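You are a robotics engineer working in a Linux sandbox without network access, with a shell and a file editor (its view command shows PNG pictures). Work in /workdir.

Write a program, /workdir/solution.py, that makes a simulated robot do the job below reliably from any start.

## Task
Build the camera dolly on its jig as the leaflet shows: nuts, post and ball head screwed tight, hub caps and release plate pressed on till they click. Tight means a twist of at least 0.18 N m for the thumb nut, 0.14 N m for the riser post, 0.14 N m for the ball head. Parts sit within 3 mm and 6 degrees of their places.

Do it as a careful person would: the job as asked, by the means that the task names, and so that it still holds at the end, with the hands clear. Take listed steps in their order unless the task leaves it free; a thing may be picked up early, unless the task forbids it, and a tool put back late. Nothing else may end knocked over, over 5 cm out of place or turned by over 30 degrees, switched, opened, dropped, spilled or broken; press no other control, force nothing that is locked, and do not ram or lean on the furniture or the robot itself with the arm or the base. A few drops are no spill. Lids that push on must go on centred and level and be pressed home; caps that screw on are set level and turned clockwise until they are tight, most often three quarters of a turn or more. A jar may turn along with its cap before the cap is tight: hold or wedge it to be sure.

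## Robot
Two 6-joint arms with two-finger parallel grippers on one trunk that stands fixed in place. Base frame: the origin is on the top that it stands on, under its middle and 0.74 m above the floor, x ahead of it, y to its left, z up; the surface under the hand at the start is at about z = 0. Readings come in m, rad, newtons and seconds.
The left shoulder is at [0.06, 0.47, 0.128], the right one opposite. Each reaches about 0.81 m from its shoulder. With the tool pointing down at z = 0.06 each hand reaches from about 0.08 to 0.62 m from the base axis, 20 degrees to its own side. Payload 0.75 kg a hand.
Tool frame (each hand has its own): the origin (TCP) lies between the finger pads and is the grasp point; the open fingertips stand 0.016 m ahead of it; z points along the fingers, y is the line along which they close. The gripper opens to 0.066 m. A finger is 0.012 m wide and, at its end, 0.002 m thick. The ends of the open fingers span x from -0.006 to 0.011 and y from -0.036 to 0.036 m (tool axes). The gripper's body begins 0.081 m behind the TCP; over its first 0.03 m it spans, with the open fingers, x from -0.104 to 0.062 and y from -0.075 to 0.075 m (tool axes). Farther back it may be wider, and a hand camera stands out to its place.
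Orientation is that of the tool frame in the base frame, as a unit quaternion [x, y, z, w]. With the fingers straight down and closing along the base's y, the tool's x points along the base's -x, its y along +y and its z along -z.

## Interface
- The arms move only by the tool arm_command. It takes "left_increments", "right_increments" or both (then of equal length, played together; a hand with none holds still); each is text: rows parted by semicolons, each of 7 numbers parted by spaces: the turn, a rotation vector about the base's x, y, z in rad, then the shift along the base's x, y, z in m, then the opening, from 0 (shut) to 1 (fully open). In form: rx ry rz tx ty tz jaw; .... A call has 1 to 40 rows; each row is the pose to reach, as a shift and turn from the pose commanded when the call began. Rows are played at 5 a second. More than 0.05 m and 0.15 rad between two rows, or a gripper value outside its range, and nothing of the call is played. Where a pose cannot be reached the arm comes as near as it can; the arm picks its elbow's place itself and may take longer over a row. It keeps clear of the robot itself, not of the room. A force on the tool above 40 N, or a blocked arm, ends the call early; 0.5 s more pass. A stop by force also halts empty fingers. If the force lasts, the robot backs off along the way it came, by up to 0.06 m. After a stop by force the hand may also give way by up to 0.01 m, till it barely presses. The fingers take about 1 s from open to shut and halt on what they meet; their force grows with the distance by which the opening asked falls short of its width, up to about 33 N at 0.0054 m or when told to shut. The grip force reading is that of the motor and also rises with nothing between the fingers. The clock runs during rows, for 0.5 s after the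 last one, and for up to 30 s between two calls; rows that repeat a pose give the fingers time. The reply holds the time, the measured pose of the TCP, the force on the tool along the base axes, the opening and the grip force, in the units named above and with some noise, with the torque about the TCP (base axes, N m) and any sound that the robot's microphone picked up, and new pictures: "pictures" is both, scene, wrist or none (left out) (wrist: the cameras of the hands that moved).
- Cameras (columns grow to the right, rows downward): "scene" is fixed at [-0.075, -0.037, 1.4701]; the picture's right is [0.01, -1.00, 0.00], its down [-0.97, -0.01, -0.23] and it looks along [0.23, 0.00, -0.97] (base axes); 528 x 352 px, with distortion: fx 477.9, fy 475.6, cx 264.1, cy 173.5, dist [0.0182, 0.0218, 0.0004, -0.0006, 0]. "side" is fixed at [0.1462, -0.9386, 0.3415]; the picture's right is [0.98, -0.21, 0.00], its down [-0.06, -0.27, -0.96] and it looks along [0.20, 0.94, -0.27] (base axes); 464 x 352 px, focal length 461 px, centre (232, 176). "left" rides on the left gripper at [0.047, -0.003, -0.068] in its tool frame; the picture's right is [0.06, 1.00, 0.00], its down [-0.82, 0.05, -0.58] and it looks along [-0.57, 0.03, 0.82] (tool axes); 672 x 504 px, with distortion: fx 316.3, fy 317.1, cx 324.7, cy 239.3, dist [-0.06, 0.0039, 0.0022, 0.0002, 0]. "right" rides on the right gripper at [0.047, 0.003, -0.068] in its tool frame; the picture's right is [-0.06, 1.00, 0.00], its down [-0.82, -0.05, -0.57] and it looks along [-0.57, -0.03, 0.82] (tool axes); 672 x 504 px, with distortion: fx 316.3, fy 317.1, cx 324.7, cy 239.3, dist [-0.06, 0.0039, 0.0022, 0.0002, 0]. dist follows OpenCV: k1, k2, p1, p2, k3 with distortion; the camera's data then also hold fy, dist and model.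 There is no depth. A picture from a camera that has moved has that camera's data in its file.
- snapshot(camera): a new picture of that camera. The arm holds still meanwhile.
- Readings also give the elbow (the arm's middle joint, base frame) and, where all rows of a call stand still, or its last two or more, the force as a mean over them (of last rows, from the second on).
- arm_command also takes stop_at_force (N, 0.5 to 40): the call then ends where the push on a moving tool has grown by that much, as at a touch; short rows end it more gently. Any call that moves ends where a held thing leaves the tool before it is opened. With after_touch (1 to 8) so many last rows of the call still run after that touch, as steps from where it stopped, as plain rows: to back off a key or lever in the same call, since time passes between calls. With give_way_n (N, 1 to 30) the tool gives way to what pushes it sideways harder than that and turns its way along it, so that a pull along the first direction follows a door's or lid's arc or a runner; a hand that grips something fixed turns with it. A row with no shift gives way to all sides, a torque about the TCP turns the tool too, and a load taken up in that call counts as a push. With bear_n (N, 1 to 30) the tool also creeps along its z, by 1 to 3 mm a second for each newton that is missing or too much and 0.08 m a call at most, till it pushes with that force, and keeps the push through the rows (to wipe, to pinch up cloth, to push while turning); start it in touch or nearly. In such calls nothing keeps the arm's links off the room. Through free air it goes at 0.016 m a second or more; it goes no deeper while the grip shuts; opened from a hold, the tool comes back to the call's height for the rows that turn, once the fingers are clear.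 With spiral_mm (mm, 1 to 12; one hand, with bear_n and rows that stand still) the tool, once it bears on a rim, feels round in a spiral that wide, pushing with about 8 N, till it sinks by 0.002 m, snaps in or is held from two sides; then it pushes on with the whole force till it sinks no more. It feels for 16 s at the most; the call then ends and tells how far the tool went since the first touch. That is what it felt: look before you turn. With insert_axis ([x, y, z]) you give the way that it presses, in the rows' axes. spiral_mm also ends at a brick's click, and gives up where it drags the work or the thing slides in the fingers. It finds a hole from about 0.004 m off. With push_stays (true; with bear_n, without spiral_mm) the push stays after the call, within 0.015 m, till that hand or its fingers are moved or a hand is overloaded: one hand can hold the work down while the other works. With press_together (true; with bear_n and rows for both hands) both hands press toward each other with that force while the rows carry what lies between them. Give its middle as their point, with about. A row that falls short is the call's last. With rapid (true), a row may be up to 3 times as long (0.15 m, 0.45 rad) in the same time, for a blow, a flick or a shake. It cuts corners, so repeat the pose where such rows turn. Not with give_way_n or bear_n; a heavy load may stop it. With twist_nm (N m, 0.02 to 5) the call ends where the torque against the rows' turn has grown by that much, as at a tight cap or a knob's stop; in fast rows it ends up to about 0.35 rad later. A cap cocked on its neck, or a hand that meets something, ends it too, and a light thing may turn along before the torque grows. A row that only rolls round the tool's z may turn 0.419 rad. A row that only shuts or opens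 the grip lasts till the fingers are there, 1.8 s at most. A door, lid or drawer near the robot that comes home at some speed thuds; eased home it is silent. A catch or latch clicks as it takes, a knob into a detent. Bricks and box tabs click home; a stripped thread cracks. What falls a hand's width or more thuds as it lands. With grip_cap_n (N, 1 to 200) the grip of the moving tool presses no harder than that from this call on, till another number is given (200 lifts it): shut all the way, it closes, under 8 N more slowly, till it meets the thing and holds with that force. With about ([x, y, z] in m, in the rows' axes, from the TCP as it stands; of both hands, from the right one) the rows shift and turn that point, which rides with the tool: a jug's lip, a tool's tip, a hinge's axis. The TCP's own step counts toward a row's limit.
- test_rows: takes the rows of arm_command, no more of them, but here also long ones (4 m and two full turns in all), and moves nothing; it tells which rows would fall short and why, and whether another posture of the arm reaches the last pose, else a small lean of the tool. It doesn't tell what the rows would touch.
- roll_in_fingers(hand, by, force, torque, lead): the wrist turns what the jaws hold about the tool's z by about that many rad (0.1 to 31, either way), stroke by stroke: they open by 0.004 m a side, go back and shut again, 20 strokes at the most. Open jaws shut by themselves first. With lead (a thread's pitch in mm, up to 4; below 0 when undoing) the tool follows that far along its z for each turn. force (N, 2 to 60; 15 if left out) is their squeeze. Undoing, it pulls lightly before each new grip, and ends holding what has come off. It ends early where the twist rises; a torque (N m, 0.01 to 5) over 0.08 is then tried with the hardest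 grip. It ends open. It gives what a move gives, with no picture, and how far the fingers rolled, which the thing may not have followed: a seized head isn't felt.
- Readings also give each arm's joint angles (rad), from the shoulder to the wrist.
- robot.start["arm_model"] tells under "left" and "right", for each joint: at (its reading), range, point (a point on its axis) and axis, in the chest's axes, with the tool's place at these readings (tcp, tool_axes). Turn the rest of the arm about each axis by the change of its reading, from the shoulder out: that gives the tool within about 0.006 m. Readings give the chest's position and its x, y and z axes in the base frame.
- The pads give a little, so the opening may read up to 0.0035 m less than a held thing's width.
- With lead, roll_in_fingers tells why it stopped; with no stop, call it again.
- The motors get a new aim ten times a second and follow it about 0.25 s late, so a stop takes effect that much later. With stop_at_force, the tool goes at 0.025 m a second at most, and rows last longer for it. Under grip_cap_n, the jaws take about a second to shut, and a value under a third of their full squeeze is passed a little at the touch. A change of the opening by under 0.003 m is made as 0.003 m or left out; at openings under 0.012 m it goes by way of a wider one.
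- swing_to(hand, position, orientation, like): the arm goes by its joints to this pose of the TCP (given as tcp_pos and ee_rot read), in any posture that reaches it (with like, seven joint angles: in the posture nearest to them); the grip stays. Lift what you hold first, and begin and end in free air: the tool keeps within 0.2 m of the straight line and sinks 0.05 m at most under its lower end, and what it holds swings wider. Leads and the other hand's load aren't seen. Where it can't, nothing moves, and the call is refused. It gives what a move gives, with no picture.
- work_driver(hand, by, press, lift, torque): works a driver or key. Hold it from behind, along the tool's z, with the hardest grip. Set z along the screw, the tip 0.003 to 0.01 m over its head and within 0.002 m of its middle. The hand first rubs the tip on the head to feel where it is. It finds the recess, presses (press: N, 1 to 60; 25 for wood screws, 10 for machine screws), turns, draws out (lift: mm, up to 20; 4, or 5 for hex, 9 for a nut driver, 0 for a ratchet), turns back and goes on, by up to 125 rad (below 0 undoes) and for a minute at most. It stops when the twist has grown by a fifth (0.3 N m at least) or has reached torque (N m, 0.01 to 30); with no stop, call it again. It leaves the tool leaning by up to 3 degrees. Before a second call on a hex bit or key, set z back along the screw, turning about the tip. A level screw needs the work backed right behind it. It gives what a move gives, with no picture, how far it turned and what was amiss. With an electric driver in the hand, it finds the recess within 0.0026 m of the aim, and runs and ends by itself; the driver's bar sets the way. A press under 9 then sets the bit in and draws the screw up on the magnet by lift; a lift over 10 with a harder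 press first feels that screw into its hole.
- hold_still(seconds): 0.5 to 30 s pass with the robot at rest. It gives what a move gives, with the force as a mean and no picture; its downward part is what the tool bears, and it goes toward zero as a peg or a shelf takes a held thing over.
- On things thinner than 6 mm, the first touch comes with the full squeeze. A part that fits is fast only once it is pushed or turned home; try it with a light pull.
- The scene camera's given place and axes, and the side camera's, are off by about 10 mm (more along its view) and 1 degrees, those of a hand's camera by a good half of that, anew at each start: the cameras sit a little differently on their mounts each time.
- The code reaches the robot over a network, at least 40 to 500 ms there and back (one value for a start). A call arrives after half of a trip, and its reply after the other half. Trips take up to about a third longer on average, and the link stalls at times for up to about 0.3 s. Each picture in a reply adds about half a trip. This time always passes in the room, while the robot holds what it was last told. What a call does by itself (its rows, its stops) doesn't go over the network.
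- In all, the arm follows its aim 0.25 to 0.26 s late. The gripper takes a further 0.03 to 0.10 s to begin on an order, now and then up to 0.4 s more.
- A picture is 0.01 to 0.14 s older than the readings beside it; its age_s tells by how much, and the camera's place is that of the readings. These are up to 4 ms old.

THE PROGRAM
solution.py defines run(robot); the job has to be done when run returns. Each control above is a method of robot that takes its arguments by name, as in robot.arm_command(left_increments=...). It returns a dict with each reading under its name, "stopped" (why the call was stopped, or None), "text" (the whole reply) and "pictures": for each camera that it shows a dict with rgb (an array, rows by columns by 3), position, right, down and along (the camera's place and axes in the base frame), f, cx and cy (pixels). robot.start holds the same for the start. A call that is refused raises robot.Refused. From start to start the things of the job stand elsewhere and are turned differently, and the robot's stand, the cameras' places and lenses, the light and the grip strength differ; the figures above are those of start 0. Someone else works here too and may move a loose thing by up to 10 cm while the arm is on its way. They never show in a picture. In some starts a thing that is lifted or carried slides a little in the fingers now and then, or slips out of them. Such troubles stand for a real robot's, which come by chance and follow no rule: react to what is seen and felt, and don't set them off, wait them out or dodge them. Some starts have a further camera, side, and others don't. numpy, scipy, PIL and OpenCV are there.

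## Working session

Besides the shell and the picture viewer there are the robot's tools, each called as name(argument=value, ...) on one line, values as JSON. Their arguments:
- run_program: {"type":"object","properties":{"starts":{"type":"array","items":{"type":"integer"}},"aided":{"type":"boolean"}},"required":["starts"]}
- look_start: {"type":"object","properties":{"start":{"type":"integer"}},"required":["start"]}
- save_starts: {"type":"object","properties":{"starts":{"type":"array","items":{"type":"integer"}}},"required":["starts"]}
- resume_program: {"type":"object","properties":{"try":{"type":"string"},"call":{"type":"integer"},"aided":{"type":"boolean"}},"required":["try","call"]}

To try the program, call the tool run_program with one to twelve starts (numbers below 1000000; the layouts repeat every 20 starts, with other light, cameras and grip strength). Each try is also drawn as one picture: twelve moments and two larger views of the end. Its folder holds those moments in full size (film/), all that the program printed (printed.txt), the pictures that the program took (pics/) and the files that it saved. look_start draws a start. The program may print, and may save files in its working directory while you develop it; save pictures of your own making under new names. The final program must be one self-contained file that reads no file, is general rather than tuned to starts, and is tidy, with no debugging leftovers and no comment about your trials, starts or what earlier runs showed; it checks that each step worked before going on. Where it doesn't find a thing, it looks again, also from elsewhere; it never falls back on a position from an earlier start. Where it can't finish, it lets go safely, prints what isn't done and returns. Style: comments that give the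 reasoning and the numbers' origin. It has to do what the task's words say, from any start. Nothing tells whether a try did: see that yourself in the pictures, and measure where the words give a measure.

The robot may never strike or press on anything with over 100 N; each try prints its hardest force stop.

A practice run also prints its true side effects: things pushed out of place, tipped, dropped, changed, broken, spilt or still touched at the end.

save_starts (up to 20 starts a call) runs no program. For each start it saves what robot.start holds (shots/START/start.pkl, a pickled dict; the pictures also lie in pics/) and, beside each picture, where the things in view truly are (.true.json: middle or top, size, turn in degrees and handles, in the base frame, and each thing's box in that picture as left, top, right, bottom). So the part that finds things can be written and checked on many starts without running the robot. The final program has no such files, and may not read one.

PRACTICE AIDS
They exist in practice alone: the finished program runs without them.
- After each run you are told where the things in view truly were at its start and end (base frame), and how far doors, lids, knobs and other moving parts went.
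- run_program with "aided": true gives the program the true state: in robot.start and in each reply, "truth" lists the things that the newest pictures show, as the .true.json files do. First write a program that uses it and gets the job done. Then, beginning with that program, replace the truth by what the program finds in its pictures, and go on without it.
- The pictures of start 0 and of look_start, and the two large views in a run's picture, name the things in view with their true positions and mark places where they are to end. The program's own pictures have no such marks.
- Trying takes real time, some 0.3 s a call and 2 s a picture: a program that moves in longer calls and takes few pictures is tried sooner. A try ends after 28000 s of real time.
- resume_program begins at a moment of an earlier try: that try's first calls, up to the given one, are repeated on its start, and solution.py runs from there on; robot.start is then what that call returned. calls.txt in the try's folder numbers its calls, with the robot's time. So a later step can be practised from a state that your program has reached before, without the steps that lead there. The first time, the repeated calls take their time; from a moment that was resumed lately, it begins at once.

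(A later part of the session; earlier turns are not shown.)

```bash
cd /workdir; cat > solution.py <<'E'
import numpy as np, os, sys, time, pickle
from scipy.spatial.transform import Rotation as Rot
DOWN = Rot.from_quat([0,1,0,0])
def run(robot):
    print(os.getcwd(), os.listdir('.'), sys.version, os.path.exists('/workdir/shots'), [a for a in dir(robot) if not a.startswith('_')])
    s = robot.start
    print(s.keys())
    if 'truth' in s: print(s['truth'])
    cmd = {h:[np.array(s[h+'_tcp_pos']), Rot.from_quat(s[h+'_ee_rot'])] for h in ('left','right')}
    def go(h,p,R,jaw=1,pic='wrist',**kw):
        p0,R0=cmd[h]; d=np.array(p)-p0; r=(R*R0.inv()).as_rotvec()
        n=int(max(np.ceil(np.linalg.norm(d)/0.03),np.ceil(np.linalg.norm(r)/0.12),1))
        rows=[' '.join('%.5f'%v for v in [*(r*k/n),*(d*k/n),jaw]) for k in list(range(1,n+1))+[n,n]]
        t0=time.time()
        o=robot.arm_command(**{h+'_increments':';'.join(rows)},pictures=pic,**kw)
        cmd[h]=[np.array(p),R]
        print('GO',h,p,R.as_quat().round(3),'real',time.time()-t0); print(o['text']); print(list(o.keys()))
        return o
    go('left',[0.25,0.35,0.25],DOWN,pic='none')
    # leaflet
    Ry=lambda a: Rot.from_euler('y',a,degrees=True)
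    Rz=lambda a: Rot.from_euler('z',a,degrees=True)
    for y in (0.08,0,-0.08):
        go('right',[0.47,y,0.20],Ry(-50)*DOWN)
    for y in (-0.08,0,0.08):
        go('right',[0.47,y,0.13],Ry(-40)*DOWN)
    go('right',[0.40,0.025,0.16],DOWN)
    go('right',[0.33,0.025,0.12],DOWN)
    go('right',[0.25,0.025,0.12],DOWN)
    go('right',[0.25,-0.15,0.09],DOWN)
    go('right',[0.15,-0.15,0.06],DOWN)
    go('right',[0.30,-0.2,0.15],DOWN)
    go('right',[0.48,-0.36,0.09],DOWN)
    go('right',[0.43,-0.2,0.08],DOWN)
    go('left',[0.43,0.389,0.06],DOWN)
    go('left',[0.188,0.256,0.06],DOWN)
    o=robot.snapshot(camera='scene'); print(o.keys(), o['text'])
    print(robot.test_rows(left_increments='0 0 0 0.3 0 0 1; 0 0 0 0.9 0 0 1')['text'])
E
```

```text
(no output)
```

run_program(starts=[0], aided=true)

```text
start 0: the program ran to its end; ended at 36 s after 19 calls; force stops 0; side effects: none; picture: runs/003_start0/film.png
truly, at the start (base frame, m): dolly axle middle [0.35, 0.089, 0.019], turned 161.0 degrees; skate wheel middle [0.32, 0.175, 0.037], turned 0.0 degrees; skate wheel middle [0.32, -0.125, 0.037], turned 0.0 degrees; dolly axle middle [0.433, -0.2, 0.019], turned -132.0 degrees; skate wheel middle [0.32, 0.245, 0.037], turned 0.0 degrees; skate wheel middle [0.32, -0.195, 0.037], turned 0.0 degrees; thumb nut middle [0.188, 0.256, 0.018], turned 120.0 degrees; hub cap middle [0.235, 0.175, 0.019], turned 19.0 degrees; hub cap middle [0.235, -0.125, 0.019], turned 19.0 degrees; thumb nut middle [0.291, -0.383, 0.012], turned 86.0 degrees; hub cap middle [0.235, 0.245, 0.019], turned 19.0 degrees; hub cap middle [0.235, -0.195, 0.019], turned 19.0 degrees; riser post middle [0.439, 0.389, 0.024], turned 122.0 degrees; ball head middle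 [0.494, -0.363, 0.023], turned -126.0 degrees; release plate middle [0.148, -0.149, 0.007], turned 2.0 degrees; dolly deck middle [0.315, 0.025, 0.051], turned -90.0 degrees
truly, at the end (base frame, m): dolly axle middle [0.35, 0.089, 0.019], turned 161.0 degrees; skate wheel middle [0.32, 0.175, 0.037], turned 0.0 degrees; skate wheel middle [0.32, -0.125, 0.037], turned 0.0 degrees; dolly axle middle [0.433, -0.2, 0.019], turned -132.0 degrees; skate wheel middle [0.32, 0.245, 0.037], turned 0.0 degrees; skate wheel middle [0.32, -0.195, 0.037], turned 0.0 degrees; thumb nut middle [0.188, 0.256, 0.018], turned 120.0 degrees; hub cap middle [0.235, 0.175, 0.019], turned 19.0 degrees; hub cap middle [0.235, -0.125, 0.019], turned 19.0 degrees; thumb nut middle [0.291, -0.383, 0.012], turned 86.0 degrees; hub cap middle [0.235, 0.245, 0.019], turned 19.0 degrees; hub cap middle [0.235, -0.195, 0.019], turned 19.0 degrees; riser post middle [0.439, 0.389, 0.024], turned 122.0 degrees; ball head middle [0.494, -0.363, 0.023], turned -126.0 degrees; release plate middle [0.148, -0.149, 0.007], turned 2.0 degrees; white plug middle [0.361, -0.455, 0.006], turned -179.0 degrees
e: [-4.3, -2.7, 0.6]
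right_mean force: [-4.39, -2.97, -0.09]
right_moment: [-0.1, 0.08, 0.07]
right_gripper_width: 0.066
right_finger_force: 0.0
right_joint angles: [0.524, 0.251, 0.0, 1.67, 0.168, 1.501, 0.489]
right_elbow: [0.1739, -0.4039, 0.4039]
left joints allow a turn about the tool's z of: [3.142, -2.793]
chest position: [-0.0001, -0.0001, 0.128]
chest axes: [[1.0, 0.0, 0.0], [0.0, 1.0, 0.0], [0.0, 0.0, 1.0]]
['stopped', 'text', 't', 'left_tcp_pos', 'left_ee_rot', 'left_contact_force', 'left_mean force', 'left_moment', 'left_gripper_width', 'left_finger_force', 'left_joint angles', 'left_elbow', 'right_tcp_pos', 'right_ee_rot', 'right_contact_force', 'right_mean force', 'right_moment', 'right_gripper_width', 'right_finger_force', 'right_joint angles', 'right_elbow', "left joints allow a turn about the tool's z of", 'chest position', 'chest axes', 'truth', 'pictures']
GO left [0.188, 0.256, 0.06] [0. 1. 0. 0.] real 5.874580144882202
t: 35.3
left_tcp_pos: [0.1875, 0.2585, 0.0623]
left_ee_rot: [-0.001, 1.0, 0.002, 0.0]
left_contact_force: [3.1, -4.9, -1.2]
left_mean force: [3.2, -4.97, -0.79]
left_moment: [-0.05, 0.0, 0.0]
left_gripper_width: 0.066
left_finger_force: 0.0
left_joint angles: [1.03, -0.19, 0.0, 2.37, -0.002, 0.963, 1.031]
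left_elbow: [0.0612, 0.4681, 0.4339]
right_tcp_pos: [0.3555, -0.2612, 0.1117]
right_ee_rot: [0.001, 0.987, 0.004, -0.161]
right_contact_force: [-4.0, -1.8, -0.5]
right_mean force: [-3.88, -2.44, -0.1]
right_moment: [-0.05, 0.06, 0.08]
right_gripper_width: 0.066
right_finger_force: 0.0
right_joint angles: [0.524, 0.251, 0.0, 1.669, 0.168, 1.501, 0.489]
right_elbow: [0.1751, -0.404, 0.4041]
left joints allow a turn about the tool's z of: [4.014, -1.92]
chest position: [-0.0001, -0.0001, 0.128]
chest axes: [[1.0, 0.0, 0.0], [0.0, 1.0, 0.0], [0.0, 0.0, 1.0]]
['stopped', 'text', 't', 'left_tcp_pos', 'left_ee_rot', 'left_contact_force', 'left_mean force', 'left_moment', 'left_gripper_width', 'left_finger_force', 'left_joint angles', 'left_elbow', 'right_tcp_pos', 'right_ee_rot', 'right_contact_force', 'right_mean force', 'right_moment', 'right_gripper_width', 'right_finger_force', 'right_joint angles', 'right_elbow', "left joints allow a turn about the tool's z of", 'chest position', 'chest axes', 'truth', 'pictures']
dict_keys(['stopped', 'text', 'taken', 'truth', 'pictures']) taken
left hand would fall short: row 2 (row 2: the arm is stretched; short by 0.474 m and 0.0 rad; no clear posture reaches the last pose from here)
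```

```bash
cd /workdir/runs/003_start0; ls . pics film; cat calls.txt | cut -c1-300; grep -v "^\['stopped" printed.txt | cut -c1-600 | head -120
```

```text
.:
calls.txt
film
film.png
pics
printed.txt
solution.py

film:
00_0s.png
01_6s.png
02_6s.png
03_13s.png
04_18s.png
05_24s.png
06_24s.png
07_30s.png
08_35s.png
09_35s.png
10_35s.png
11_36s.png

pics:
000_left.json
000_left.png
000_right.json
000_right.png
000_scene.json
000_scene.png
000_side.json
000_side.png
002_right.json
002_right.png
003_right.json
003_right.png
005_right.json
005_right.png
006_right.json
006_right.png
007_right.json
007_right.png
008_right.json
008_right.png
010_right.json
010_right.png
011_right.json
011_right.png
012_right.json
012_right.png
014_right.json
014_right.png
015_right.json
015_right.png
016_right.json
016_right.png
018_right.json
018_right.png
019_right.json
019_right.png
021_left.json
021_left.png
022_left.json
022_left.png
024_scene.json
024_scene.png
1 2.4 s arm_command
2 4.4 s arm_command
3 6.2 s arm_command
4 7.8 s arm_command
5 9.4 s arm_command
6 11.0 s arm_command
7 12.6 s arm_command
8 14.8 s arm_command
9 16.4 s arm_command
10 18.0 s arm_command
11 20.2 s arm_command
12 22.1 s arm_command
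13 24.5 s arm_command
14 27.3 s arm_command
15 29.5 s arm_command
16 32.3 s arm_command
17 35.3 s arm_command
18 35.4 s snapshot
19 35.5 s test_rows
/workdir/runs/003_start0 ['.link', 'solution.py', 'printed.txt', 'pics'] 3.13.15 (main, Aug  5 2026, 12:25:43) [GCC 15.3.0] True ['Refused', 'start']
dict_keys(['stopped', 'text', 't', 'left_tcp_pos', 'left_ee_rot', 'left_contact_force', 'left_moment', 'left_gripper_width', 'left_finger_force', 'left_joint angles', 'left_elbow', 'right_tcp_pos', 'right_ee_rot', 'right_contact_force', 'right_moment', 'right_gripper_width', 'right_finger_force', 'right_joint angles', 'right_elbow', 'chest position', 'chest axes', 'truth', 'pictures', 'arm_model'])
[{'name': 'dolly axle', 'centre': [0.35, 0.089, 0.019], 'size': [0.117, 0.022, 0.016], 'yaw': 161.0, 'tilt': 0, 'foot_top_z': [0.011, 0.027]}, {'name': 'skate wheel', 'centre': [0.32, 0.175, 0.037], 'size': [0.052, 0.052, 0.022], 'yaw': 0.0, 'tilt': 90, 'foot_top_z': [0.011, 0.063]}, {'name': 'skate wheel', 'centre': [0.32, -0.125, 0.037], 'size': [0.052, 0.052, 0.022], 'yaw': 0.0, 'tilt': 90, 'foot_top_z': [0.011, 0.063]}, {'name': 'dolly axle', 'centre': [0.433, -0.2, 0.019], 'size': [0.117, 0.022, 0.016], 'yaw': -132.0, 'tilt': 0, 'foot_top_z': [0.011, 0.027]}, {'name': 'skate wheel', 'cent
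GO left [0.25, 0.35, 0.25] [0. 1. 0. 0.] real 4.1863439083099365
t: 2.4
left_tcp_pos: [0.2532, 0.3486, 0.2545]
left_ee_rot: [0.003, 1.0, -0.003, 0.0]
left_contact_force: [3.7, -2.2, 2.3]
left_mean force: [3.68, -2.72, 2.62]
left_moment: [-0.07, -0.16, 0.03]
left_gripper_width: 0.066
left_finger_force: 0.0
left_joint angles: [0.559, -0.431, 0.0, 1.906, 0.003, 1.665, 0.552]
left_elbow: [-0.0001, 0.5079, 0.4261]
right_tcp_pos: [0.2816, -0.0707, 0.2718]
right_ee_rot: [-0.001, 1.0, -0.005, -0.003]
right_contact_force: [-2.6, -3.9, -4.3]
right_mean force: [-2.28, -4.43, -3.32]
right_moment: [0.17, -0.07, 0.0]
right_gripper_width: 0.066
right_finger_force: 0.1
right_joint angles: [1.065, 0.407, 0.0, 0.853, 0.0, 1.894, 1.063]
right_elbow: [0.144, -0.3178, 0.38]
left joints allow a turn about the tool's z of: [3.491, -2.443]
chest position: [-0.0001, -0.0001, 0.128]
chest axes: [[1.0, 0.0, 0.0], [0.0, 1.0, 0.0], [0.0, 0.0, 1.0]]
GO right [0.47, 0.08, 0.2] [0.    0.906 0.    0.423] real 4.46824836730957
t: 4.4
left_tcp_pos: [0.2528, 0.3489, 0.2542]
left_ee_rot: [0.003, 1.0, -0.002, -0.001]
left_contact_force: [4.0, -3.2, 2.6]
left_moment: [-0.04, -0.17, 0.01]
left_gripper_width: 0.066
left_finger_force: 0.1
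left_joint angles: [0.557, -0.431, 0.0, 1.908, 0.003, 1.665, 0.552]
left_elbow: [0.0, 0.5079, 0.425]
right_tcp_pos: [0.3993, 0.0206, 0.2261]
right_ee_rot: [-0.006, 0.963, 0.002, 0.271]
right_contact_force: [-1.3, -3.6, -0.9]
right_moment: [0.14, -0.04, 0.08]
right_gripper_width: 0.066
right_finger_force: 0.1
right_joint angles: [1.122, 0.892, 0.0, 0.246, -0.492, 1.721, 0.965]
right_elbow: [0.1769, -0.2261, 0.2701]
right hand out of reach, approached as far as the arm can: row 6 (row 6: the arm is stretched; short by 0.01 m and 0.035 rad)
right joints allow a turn about the tool's z of: [2.094, -4.014]
chest position: [-0.0001, -0.0001, 0.128]
chest axes: [[1.0, 0.0, 0.0], [0.0, 1.0, 0.0], [0.0, 0.0, 1.0]]
GO right [0.47, 0, 0.2] [0.    0.906 0.    0.423] real 3.818026304244995
t: 6.2
left_tcp_pos: [0.2523, 0.3491, 0.2536]
left_ee_rot: [0.003, 1.0, -0.002, -0.001]
left_contact_force: [3.5, -1.7, 1.2]
left_mean force: [3.61, -2.64, 1.58]
left_moment: [-0.06, -0.16, 0.0]
left_gripper_width: 0.066
left_finger_force: 0.1
left_joint angles: [0.557, -0.431, 0.0, 1.909, 0.003, 1.665, 0.552]
left_elbow: [-0.0009, 0.5081, 0.4251]
right_tcp_pos: [0.3988, -0.0545, 0.2121]
right_ee_rot: [-0.011, 0.964, -0.012, 0.265]
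right_contact_force: [5.0, 10.5, 2.5]
right_mean force: [4.75, 9.41, 2.68]
right_moment: [-0.14, 0.06, -0.1]
right_gripper_width: 0.066
right_finger_force: 0.0
right_joint angles: [1.056, 0.44, 0.0, 1.1, -0.482, 1.361, 1.077]
right_elbow: [0.1489, -0.3121, 0.3739]
right joints allow a turn about the tool's z of: [1.92, -4.014]
chest position: [-0.0001, -0.0001, 0.128]
chest axes: [[1.0, 0.0, 0.0], [0.0, 1.0, 0.0], [0.0, 0.0, 1.0]]
GO right [0.47, -0.08, 0.2] [0.    0.906 0.    0.423] real 3.7622487545013428
t: 7.8
left_tcp_pos: [0.2521, 0.3493, 0.2535]
left_ee_rot: [0.003, 1.0, -0.002, -0.001]
left_contact_force: [3.6, -2.7, 0.8]
left_mean force: [2.99, -2.67, 1.75]
left_moment: [-0.06, -0.11, 0.04]
left_gripper_width: 0.066
left_finger_force: 0.0
left_joint angles: [0.557, -0.433, 0.0, 1.909, 0.005, 1.665, 0.552]
left_elbow: [-0.0009, 0.5081, 0.4251]
right_tcp_pos: [0.4001, -0.1359, 0.2184]
right_ee_rot: [-0.006, 0.964, -0.008, 0.265]
right_contact_force: [5.0, 7.0, 2.1]
right_mean force: [4.34, 6.89, 2.02]
right_moment: [-0.16, 0.05, -0.1]
right_gripper_width: 0.066
right_finger_force: 0.0
right_joint angles: [0.955, 0.182, 0.0, 1.463, -0.469, 1.215, 1.044]
right_elbow: [0.1252, -0.378, 0.4123]
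right joints allow a turn about the tool's z of: [1.92, -4.014]
chest position: [-0.0001, -0.0001, 0.128]
chest axes: [[1.0, 0.0, 0.0], [0.0, 1.0, 0.0], [0.0, 0.0, 1.0]]
GO right [0.47, -0.08, 0.13] [0.    0.94  0.    0.342] real 3.6594371795654297
t: 9.4
left_tcp_pos: [0.2519, 0.3495, 0.2534]
left_ee_rot: [0.002, 1.0, -0.002, -0.002]
left_contact_force: [2.8, -2.2, 1.1]
left_mean force: [3.1, -2.32, 0.98]
left_moment: [-0.04, -0.13, -0.05]
left_gripper_width: 0.066
left_finger_force: 0.0
left_joint angles: [0.557, -0.433, 0.0, 1.909, 0.005, 1.665, 0.552]
left_elbow: [-0.0009, 0.5081, 0.4251]
right_tcp_pos: [0.3985, -0.1393, 0.1642]
right_ee_rot: [-0.001, 0.982, 0.007, 0.188]
right_contact_force: [0.0, 0.3, 2.9]
right_mean force: [0.61, 1.26, 2.51]
right_moment: [-0.1, 0.03, -0.08]
right_gripper_width: 0.066
right_finger_force: 0.0
right_joint angles: [0.892, 0.23, 0.0, 1.531, -0.311, 1.143, 0.983]
right_elbow: [0.1398, -0.372, 0.406]
right joints allow a turn about the tool's z of: [1.92, -4.014]
chest position: [-0.0001, -0.0001, 0.128]
chest axes: [[1.0, 0.0, 0.0], [0.0, 1.0, 0.0], [0.0, 0.0, 1.0]]
GO right [0.47, 0, 0.13] [0.    0.94  0.    0.342] real 3.6339151859283447
t: 11.0
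left_tcp_pos: [0.2518, 0.3497, 0.2534]
```

View /workdir/runs/003_start0/film.png

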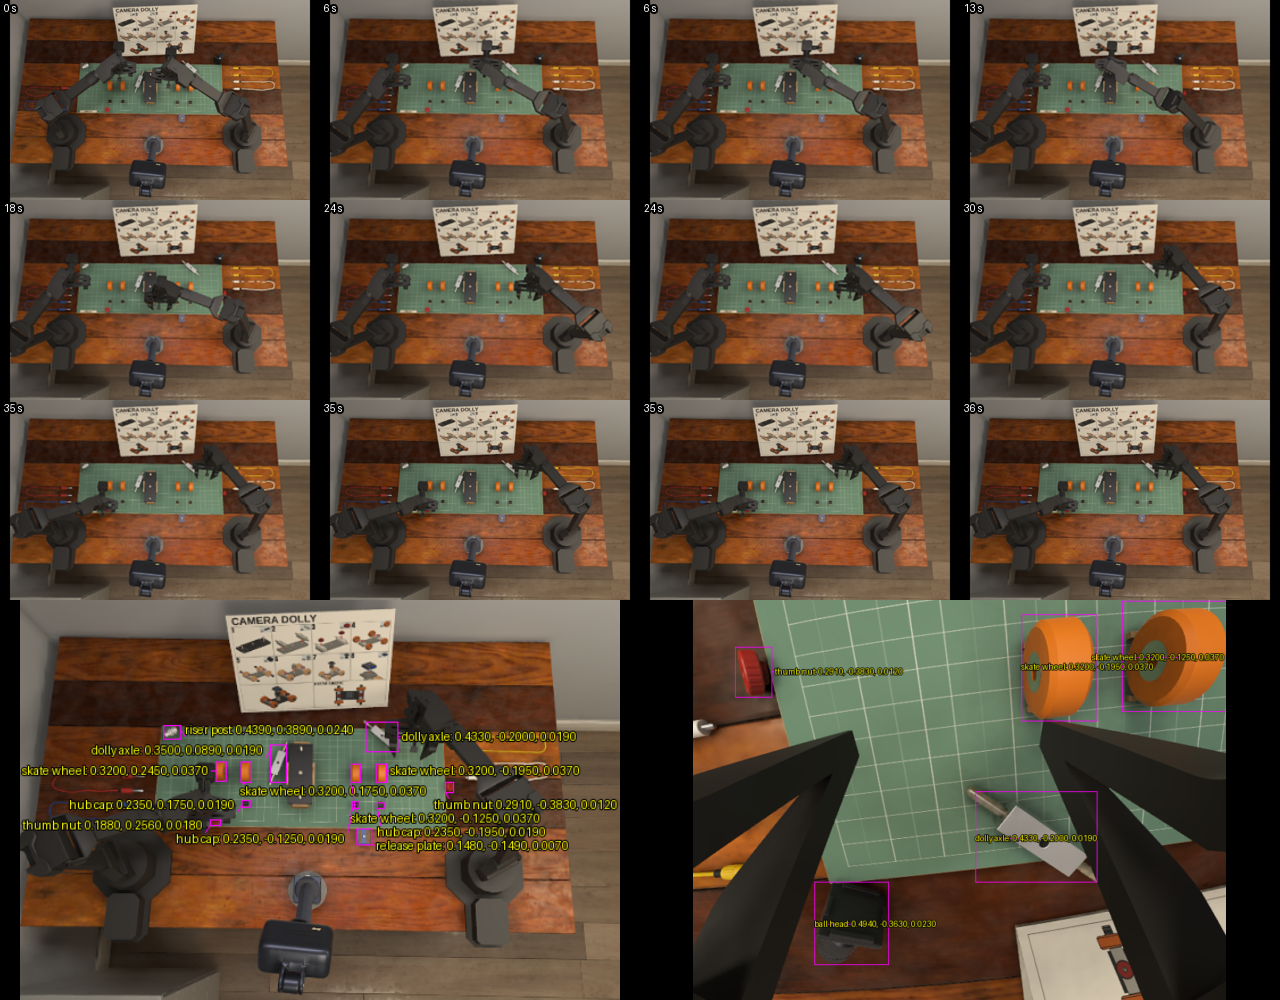

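```bash
cd /workdir; python3 - <<'E'
import cv2, numpy as np
d='runs/003_start0/pics/'
ims=[cv2.imread(d+f'{k:03d}_right.png')[::-1,::-1] for k in (2,3,5,6,7,8)]
cv2.imwrite('v/a.png',np.vstack([np.hstack(ims[:3]),np.hstack(ims[3:])]))
ims=[cv2.imread(d+f'{k:03d}_right.png') for k in (10,11,12,14,15,16,18)]+[cv2.imread(d+f'{k:03d}_left.png') for k in (21,22)]
cv2.imwrite('v/b.png',np.vstack([np.hstack(ims[:3]),np.hstack(ims[3:6]),np.hstack(ims[6:])]))
E
```

```text
(no output)
```

View /workdir/v/a.png

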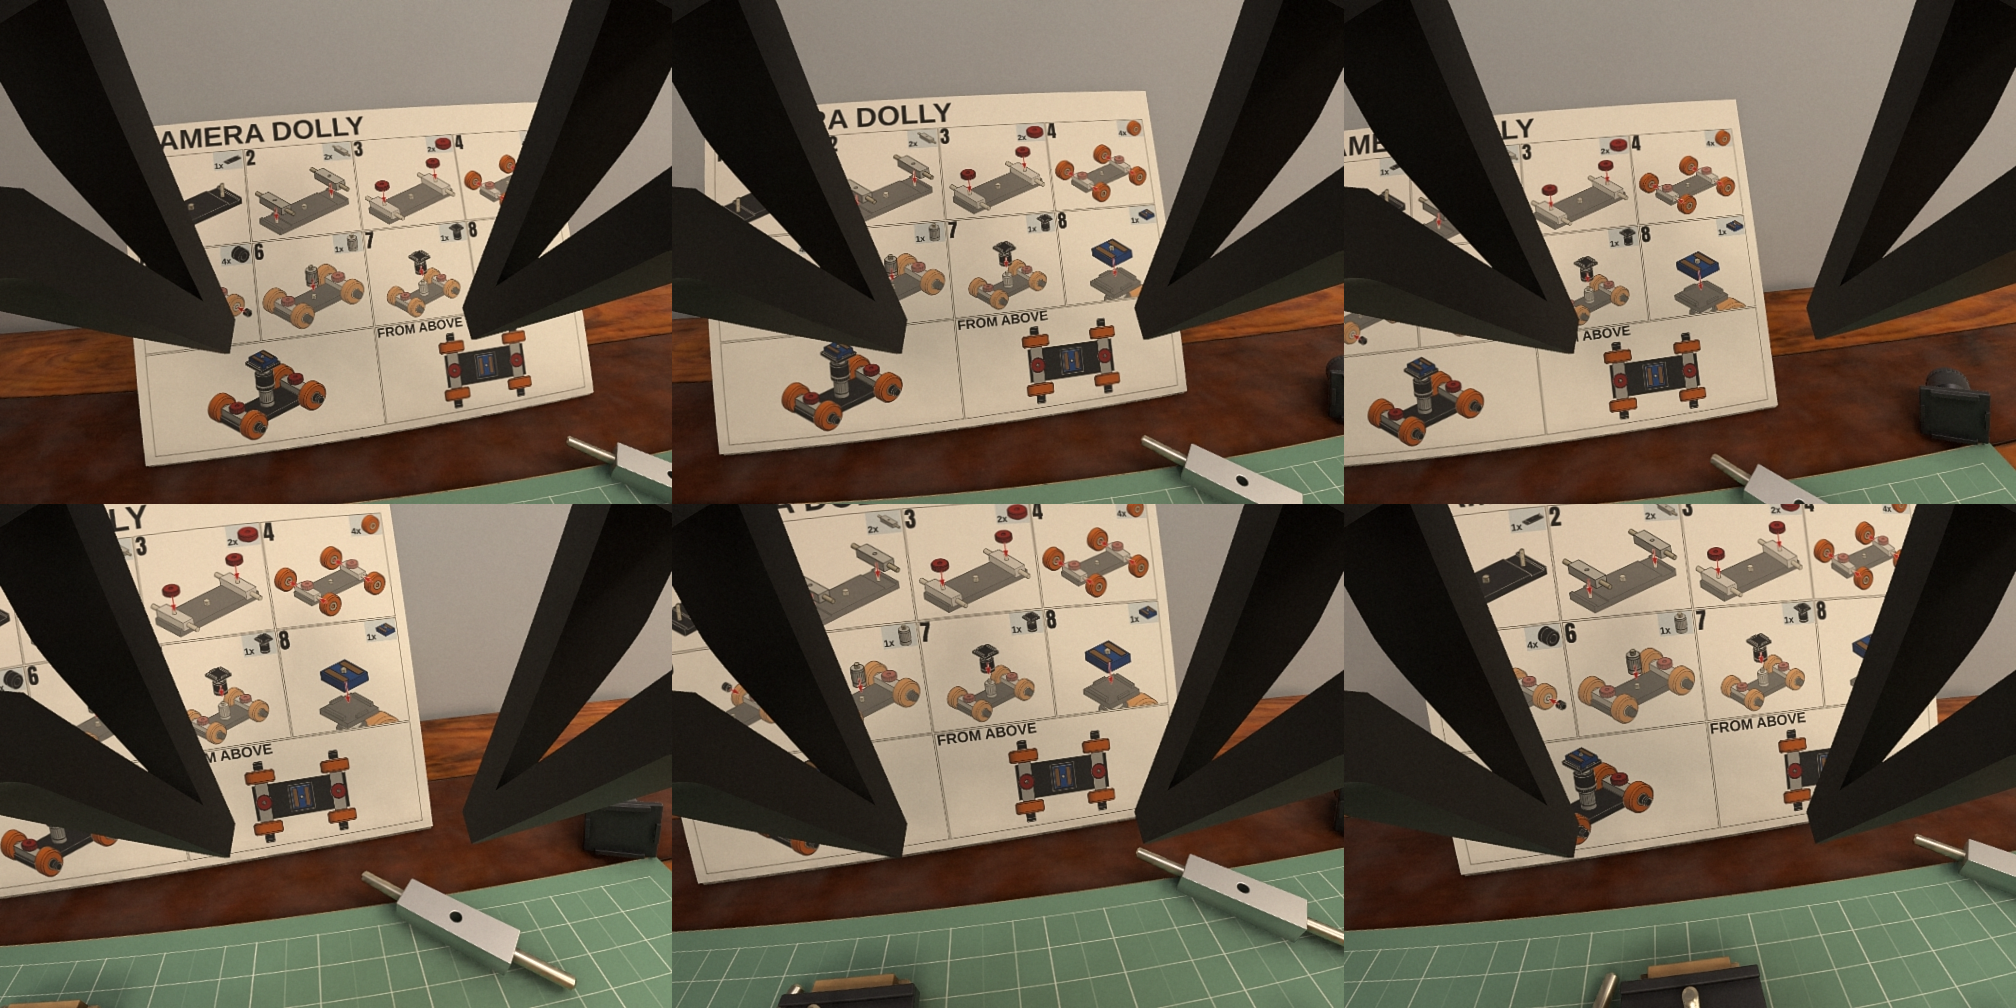

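View /workdir/v/b.png

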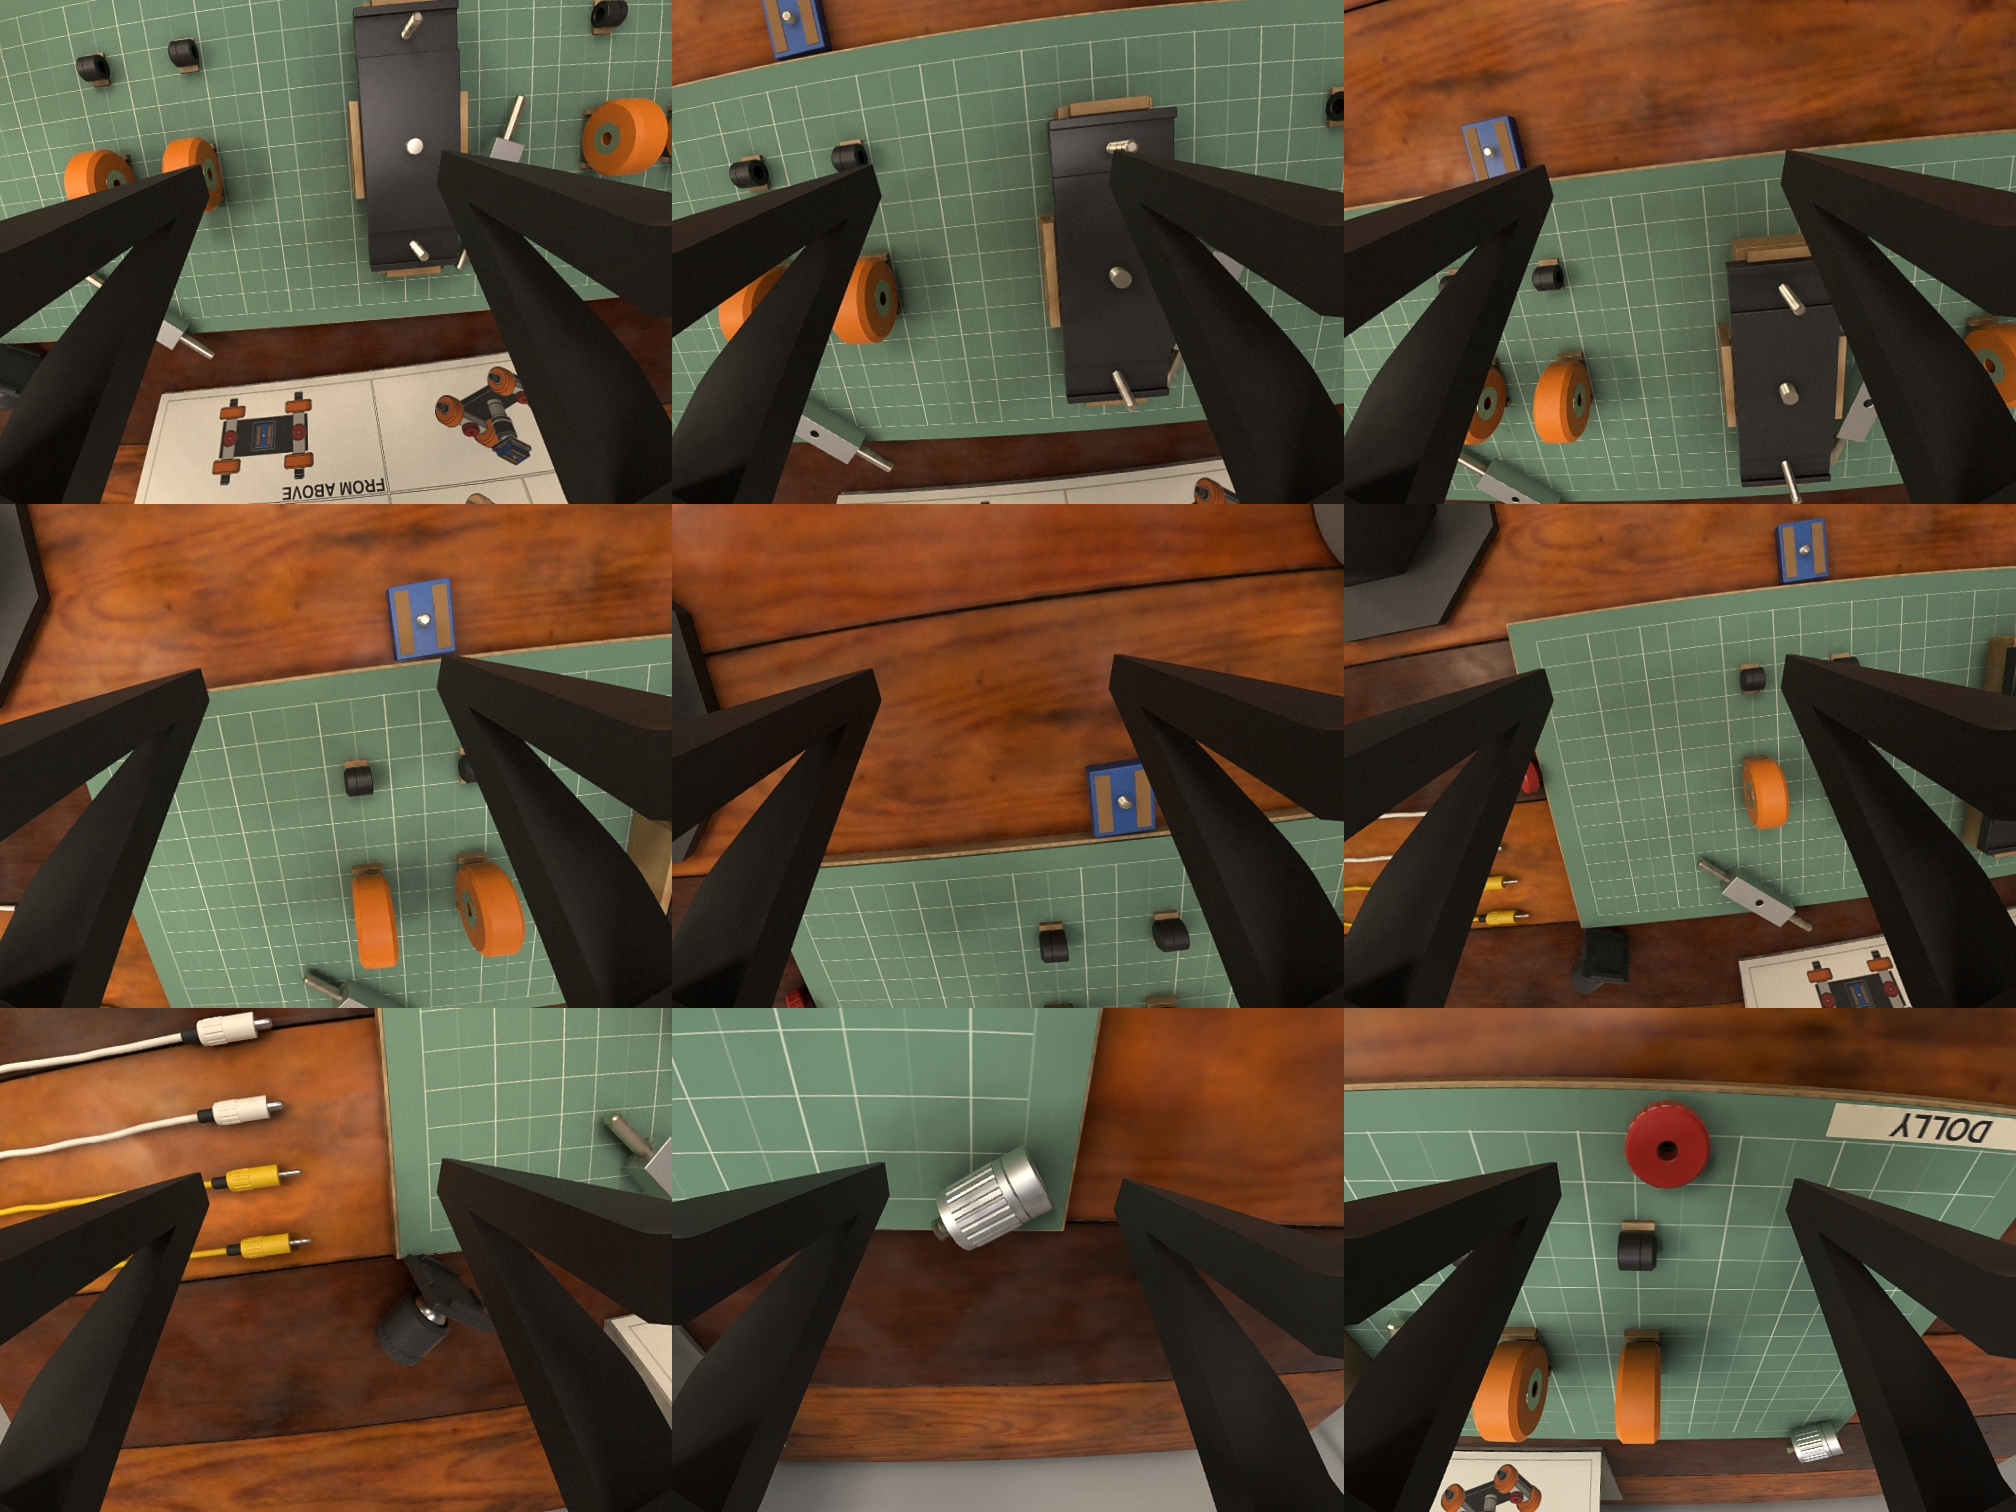

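```bash
mkdir -p /workdir/dev && cd /workdir/dev && cat > kin.py <<'E'
import numpy as np
from scipy.spatial.transform import Rotation as Rot
def rot(v): return Rot.from_rotvec(np.asarray(v,float)).as_matrix()
def Rx(a): c,s=np.cos(a),np.sin(a); return np.array([[1,0,0],[0,c,-s],[0,s,c]])
def Ry(a): c,s=np.cos(a),np.sin(a); return np.array([[c,0,s],[0,1,0],[-s,0,c]])
def Rz(a): c,s=np.cos(a),np.sin(a); return np.array([[c,-s,0],[s,c,0],[0,0,1]])
def pose(R=np.eye(3),p=(0,0,0)):
    T=np.eye(4); T[:3,:3]=R; T[:3,3]=p; return T
def inv(T): return pose(T[:3,:3].T,-T[:3,:3].T@T[:3,3])
def logR(R): return Rot.from_matrix(R).as_rotvec()
DOWN=np.diag([-1.,1,-1])
L1=np.hypot(.3,.06); A1=np.arctan2(.06,.3); L2=.3; L3=.1997
def shoulder(h): return np.array([.06,.47 if h=='left' else -.47,.128])
def sgn(h): return np.array([-1,1,1,-1,1,-1.]) if h=='left' else np.ones(6)
def fk(h,q,full=False):
    a=np.asarray(q)*sgn(h)
    R=Rz(a[0]); S=shoulder(h)
    E=S+R@Ry(a[1]+A1)@[0,0,L1]
    R2=R@Ry(a[1]+a[2]); W=E+R2[:,2]*L2
    R3=R2@Rz(a[3]); R4=R3@Ry(a[4]); R5=R4@Rz(a[5])
    T=pose(R5,W+R5[:,2]*L3)
    if full: return T,np.array([S,S,E,W,W,W]),np.array([[0,0,1],R[:,1],R[:,1],R2[:,2],R3[:,1],R4[:,2]])*sgn(h)[:,None]
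    return T
def jac(h,q):
    T,P,A=fk(h,q,True)
    return np.vstack([np.cross(A,T[:3,3]-P).T,A.T])
def ik(h,T):
    W=T[:3,3]-T[:3,2]*L3-shoulder(h)
    a0=np.arctan2(W[1],W[0]); r=np.hypot(W[0],W[1]); d=np.linalg.norm(W)
    c=(d*d-L1*L1-L2*L2)/(2*L1*L2)
    if abs(c)>1: return None
    e=np.arccos(c); u=np.arctan2(r,W[2])-np.arctan2(L2*np.sin(e),L1+L2*np.cos(e))
    a1=u-A1; a2=e+A1
    M=(Rz(a0)@Ry(a1+a2)).T@T[:3,:3]
    a4=np.arccos(np.clip(M[2,2],-1,1)); a3=np.arctan2(M[1,2],M[0,2]); a5=np.arctan2(M[2,1],-M[2,0])
    return np.array([a0,a1,a2,a3,a4,a5])*sgn(h)
def q6(o,h): q=o[h+'_joint angles']; return np.array(q[:2]+q[3:])
def reading(o,h): return pose(Rot.from_quat(o[h+'_ee_rot']).as_matrix(),o[h+'_tcp_pos'])
if __name__=='__main__':
    import pickle
    np.set_printoptions(precision=4,suppress=True)
    for i in range(4):
        s=pickle.load(open(f'/workdir/shots/{i}/start.pkl','rb'))
        for h in ('left','right'):
            q=q6(s,h); T=fk(h,q); Tr=reading(s,h)
            print(h,T[:3,3]-Tr[:3,3],logR(T[:3,:3]@Tr[:3,:3].T),ik(h,Tr)-q)
            p=s['pictures'][h]; C=pose(np.array([p['right'],p['down'],p['along']]).T,p['position'])
            print((inv(Tr)@C)[:3].ravel(),p['f'],p['fy'],p['cx'],p['cy'],p['dist'],p['rgb'].shape)
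E
python3 kin.py
```

```text
left [ 0.0007 -0.0002 -0.0004] [ 0.0031  0.0012 -0.002 ] [ 0.0004 -0.0042  0.0044  0.0011 -0.0033  0.0025]
[ 0.0583 -0.8166 -0.5741  0.0465  0.9983  0.0466  0.035  -0.0027 -0.0018
 -0.5752  0.818  -0.0685] 316.3 317.1 324.7 239.3 [-0.06    0.0039  0.0022  0.0002  0.    ] (504, 672, 3)
right [-0.0003  0.0002 -0.0003] [-0.0006  0.001  -0.    ] [-0.0005 -0.0007  0.0003 -0.0006 -0.0005 -0.0007]
[-0.0605 -0.8167 -0.574   0.0467  0.9981 -0.0498 -0.0345  0.0015 -0.0005
 -0.5751  0.8181 -0.0683] 316.3 317.1 324.7 239.3 [-0.06    0.0039  0.0022  0.0002  0.    ] (504, 672, 3)
left [ 0.0005 -0.0006 -0.0002] [-0.0003  0.0007 -0.0013] [ 0.0004 -0.0031  0.0038 -0.0007 -0.0008  0.0016]
[ 0.0596 -0.8165 -0.5742  0.0466  0.9982  0.0489  0.034  -0.0033  0.0003
 -0.5752  0.818  -0.0686] 316.3 317.1 324.7 239.3 [-0.06    0.0039  0.0022  0.0002  0.    ] (504, 672, 3)
right [ 0.     -0.0003 -0.    ] [0.0005 0.0016 0.0005] [ 0.0011  0.0003 -0.0005 -0.0016 -0.0004  0.0012]
[-0.0596 -0.8167 -0.5739  0.0481  0.9982 -0.0485 -0.0348  0.0032  0.0006
 -0.5749  0.8182 -0.0682] 316.3 317.1 324.7 239.3 [-0.06    0.0039  0.0022  0.0002  0.    ] (504, 672, 3)
left [ 0.0001 -0.0004 -0.0004] [ 0.002   0.0007 -0.002 ] [-0.0007 -0.0026  0.0021  0.0008 -0.0015  0.0014]
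[ 0.0597 -0.8167 -0.5741  0.0473  0.9982  0.0476  0.0362 -0.0033 -0.0022
 -0.5751  0.818  -0.0686] 316.3 317.1 324.7 239.3 [-0.06    0.0039  0.0022  0.0002  0.    ] (504, 672, 3)
right [-0.0001  0.0007  0.0001] [-0.0011  0.002   0.0022] [-0.001  -0.0035  0.0051 -0.0009 -0.0038  0.0012]
[-0.06   -0.8171 -0.5733  0.0474  0.9982 -0.049  -0.0346  0.0041  0.0001
 -0.5744  0.8186 -0.0687] 316.3 317.1 324.7 239.3 [-0.06    0.0039  0.0022  0.0002  0.    ] (504, 672, 3)
left [ 0.0006 -0.0002  0.0001] [ 0.0013  0.001  -0.    ] [ 0.0008 -0.0033  0.0052  0.     -0.0035  0.0008]
[ 0.0582 -0.8162 -0.5748  0.0476  0.9984  0.0459  0.0358 -0.0031 -0.0028
 -0.5759  0.8175 -0.0689] 316.3 317.1 324.7 239.3 [-0.06    0.0039  0.0022  0.0002  0.    ] (504, 672, 3)
right [-0.0005  0.0003  0.0001] [-0.0001  0.0025  0.0023] [-0.0006 -0.0011  0.0021 -0.0019 -0.0026  0.0014]
[-0.0607 -0.816  -0.5749  0.047   0.9981 -0.0503 -0.0339  0.0039 -0.0013
 -0.5759  0.8176 -0.0685] 316.3 317.1 324.7 239.3 [-0.06    0.0039  0.0022  0.0002  0.    ] (504, 672, 3)
```

```bash
cd /workdir/dev && cat > rec.py <<'E'
import pickle, time, copy
class Rec:
    """Wraps the robot and logs every call."""
    def __init__(s,robot):
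        s.r=robot; s.start=robot.start; s.Refused=robot.Refused; s.f=open('log.pkl','wb'); s.n=0
        s.put('start',{},robot.start,0)
    def put(s,name,kw,o,dt):
        pickle.dump((s.n,name,kw,o,dt,time.time()),s.f); s.f.flush(); s.n+=1
    def note(s,**kw):
        pickle.dump((s.n,'note',kw,None,0,time.time()),s.f); s.f.flush()
    def __getattr__(s,name):
        def call(**kw):
            t=time.time(); o=getattr(s.r,name)(**kw); s.put(name,kw,o,time.time()-t); return o
        return call
def load(path):
    out=[]
    with open(path,'rb') as f:
        while True:
            try: out.append(pickle.load(f))
            except (EOFError,pickle.UnpicklingError): return out
E
cat > ../solution.py <<'E'
import sys; sys.path.insert(0,'/workdir/dev')
from kin import *; from rec import Rec
def run(robot):
    robot=Rec(robot); cmd={}
    rng=np.random.default_rng(int(robot.start['left_tcp_pos'][0]*1e4))
    def swing(h,T):
        o=robot.swing_to(hand=h,position=list(T[:3,3]),orientation=list(Rot.from_matrix(T[:3,:3]).as_quat())); cmd[h]=T
        robot.note(h=h,cmd=T); return o
    def play(h,Ts,jaw=1,pic='none',**kw):
        T0=cmd[h]
        rows=[' '.join('%.6f'%v for v in [*logR(T[:3,:3]@T0[:3,:3].T),*(T[:3,3]-T0[:3,3]),jaw]) for T in Ts]
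        o=robot.arm_command(**{h+'_increments':';'.join(rows)},pictures=pic,**kw); cmd[h]=Ts[-1]
        robot.note(h=h,cmd=cmd[h]); return o
    def go(h,T,jaw=1,pic='none',hold=0):
        T0=cmd[h]; d=T[:3,3]-T0[:3,3]; r=logR(T[:3,:3]@T0[:3,:3].T)
        n=int(max(np.ceil(np.linalg.norm(d)/0.04),np.ceil(np.linalg.norm(r)/0.14),1))
        return play(h,[pose(rot(r*k/n)@T0[:3,:3],T0[:3,3]+d*k/n) for k in range(1,n+1)]+[T]*hold,jaw,pic)
    o=swing('left',pose(DOWN,[0.27,0.33,0.2])); print(o['text'])
    o=swing('right',pose(DOWN,[0.3,-0.15,0.14])); print(o['text'])
    h='right'; q0=ik(h,cmd[h])
    # play of the motors: all joints step together
    for a in [0,.004,.008,.012,.016,.02,.03,.04,.036,.032,.028,.024,.02,.016,.012,.008,0,-.02,-.016,-.012,-.008,-.004,0,.004,.008]:
        go(h,fk(h,q0+a*np.array([1,1,-1,1,1,1])))
    for k in range(4): robot.hold_still(seconds=2)
    for j in range(6):
        for a in (.05,0,-.05,0):
            go(h,fk(h,q0+a*np.eye(6)[j]),pic='wrist' if a==0 else 'none')
    for jaw in (0.6,0.3,0,1):
        go(h,cmd[h],jaw,'wrist',3)
    for h,s in (('right',-1),('left',1)):
        k=0
        while k<9:
            T=pose(rot([rng.uniform(-.4,.4),rng.uniform(-.3,.3),0])@Rz(rng.uniform(-1.2,1.2))@DOWN,[rng.uniform(.2,.38),s*rng.uniform(.02,.3),rng.uniform(.1,.16)])
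            q=ik(h,T)
            if q is None or q[2]<.5 or abs(q[5])>2.8: continue
            go(h,T,pic='wrist'); k+=1
        go(h,pose(DOWN,[0.27,s*0.33,0.2]))
E
```

```text
(no output)
```

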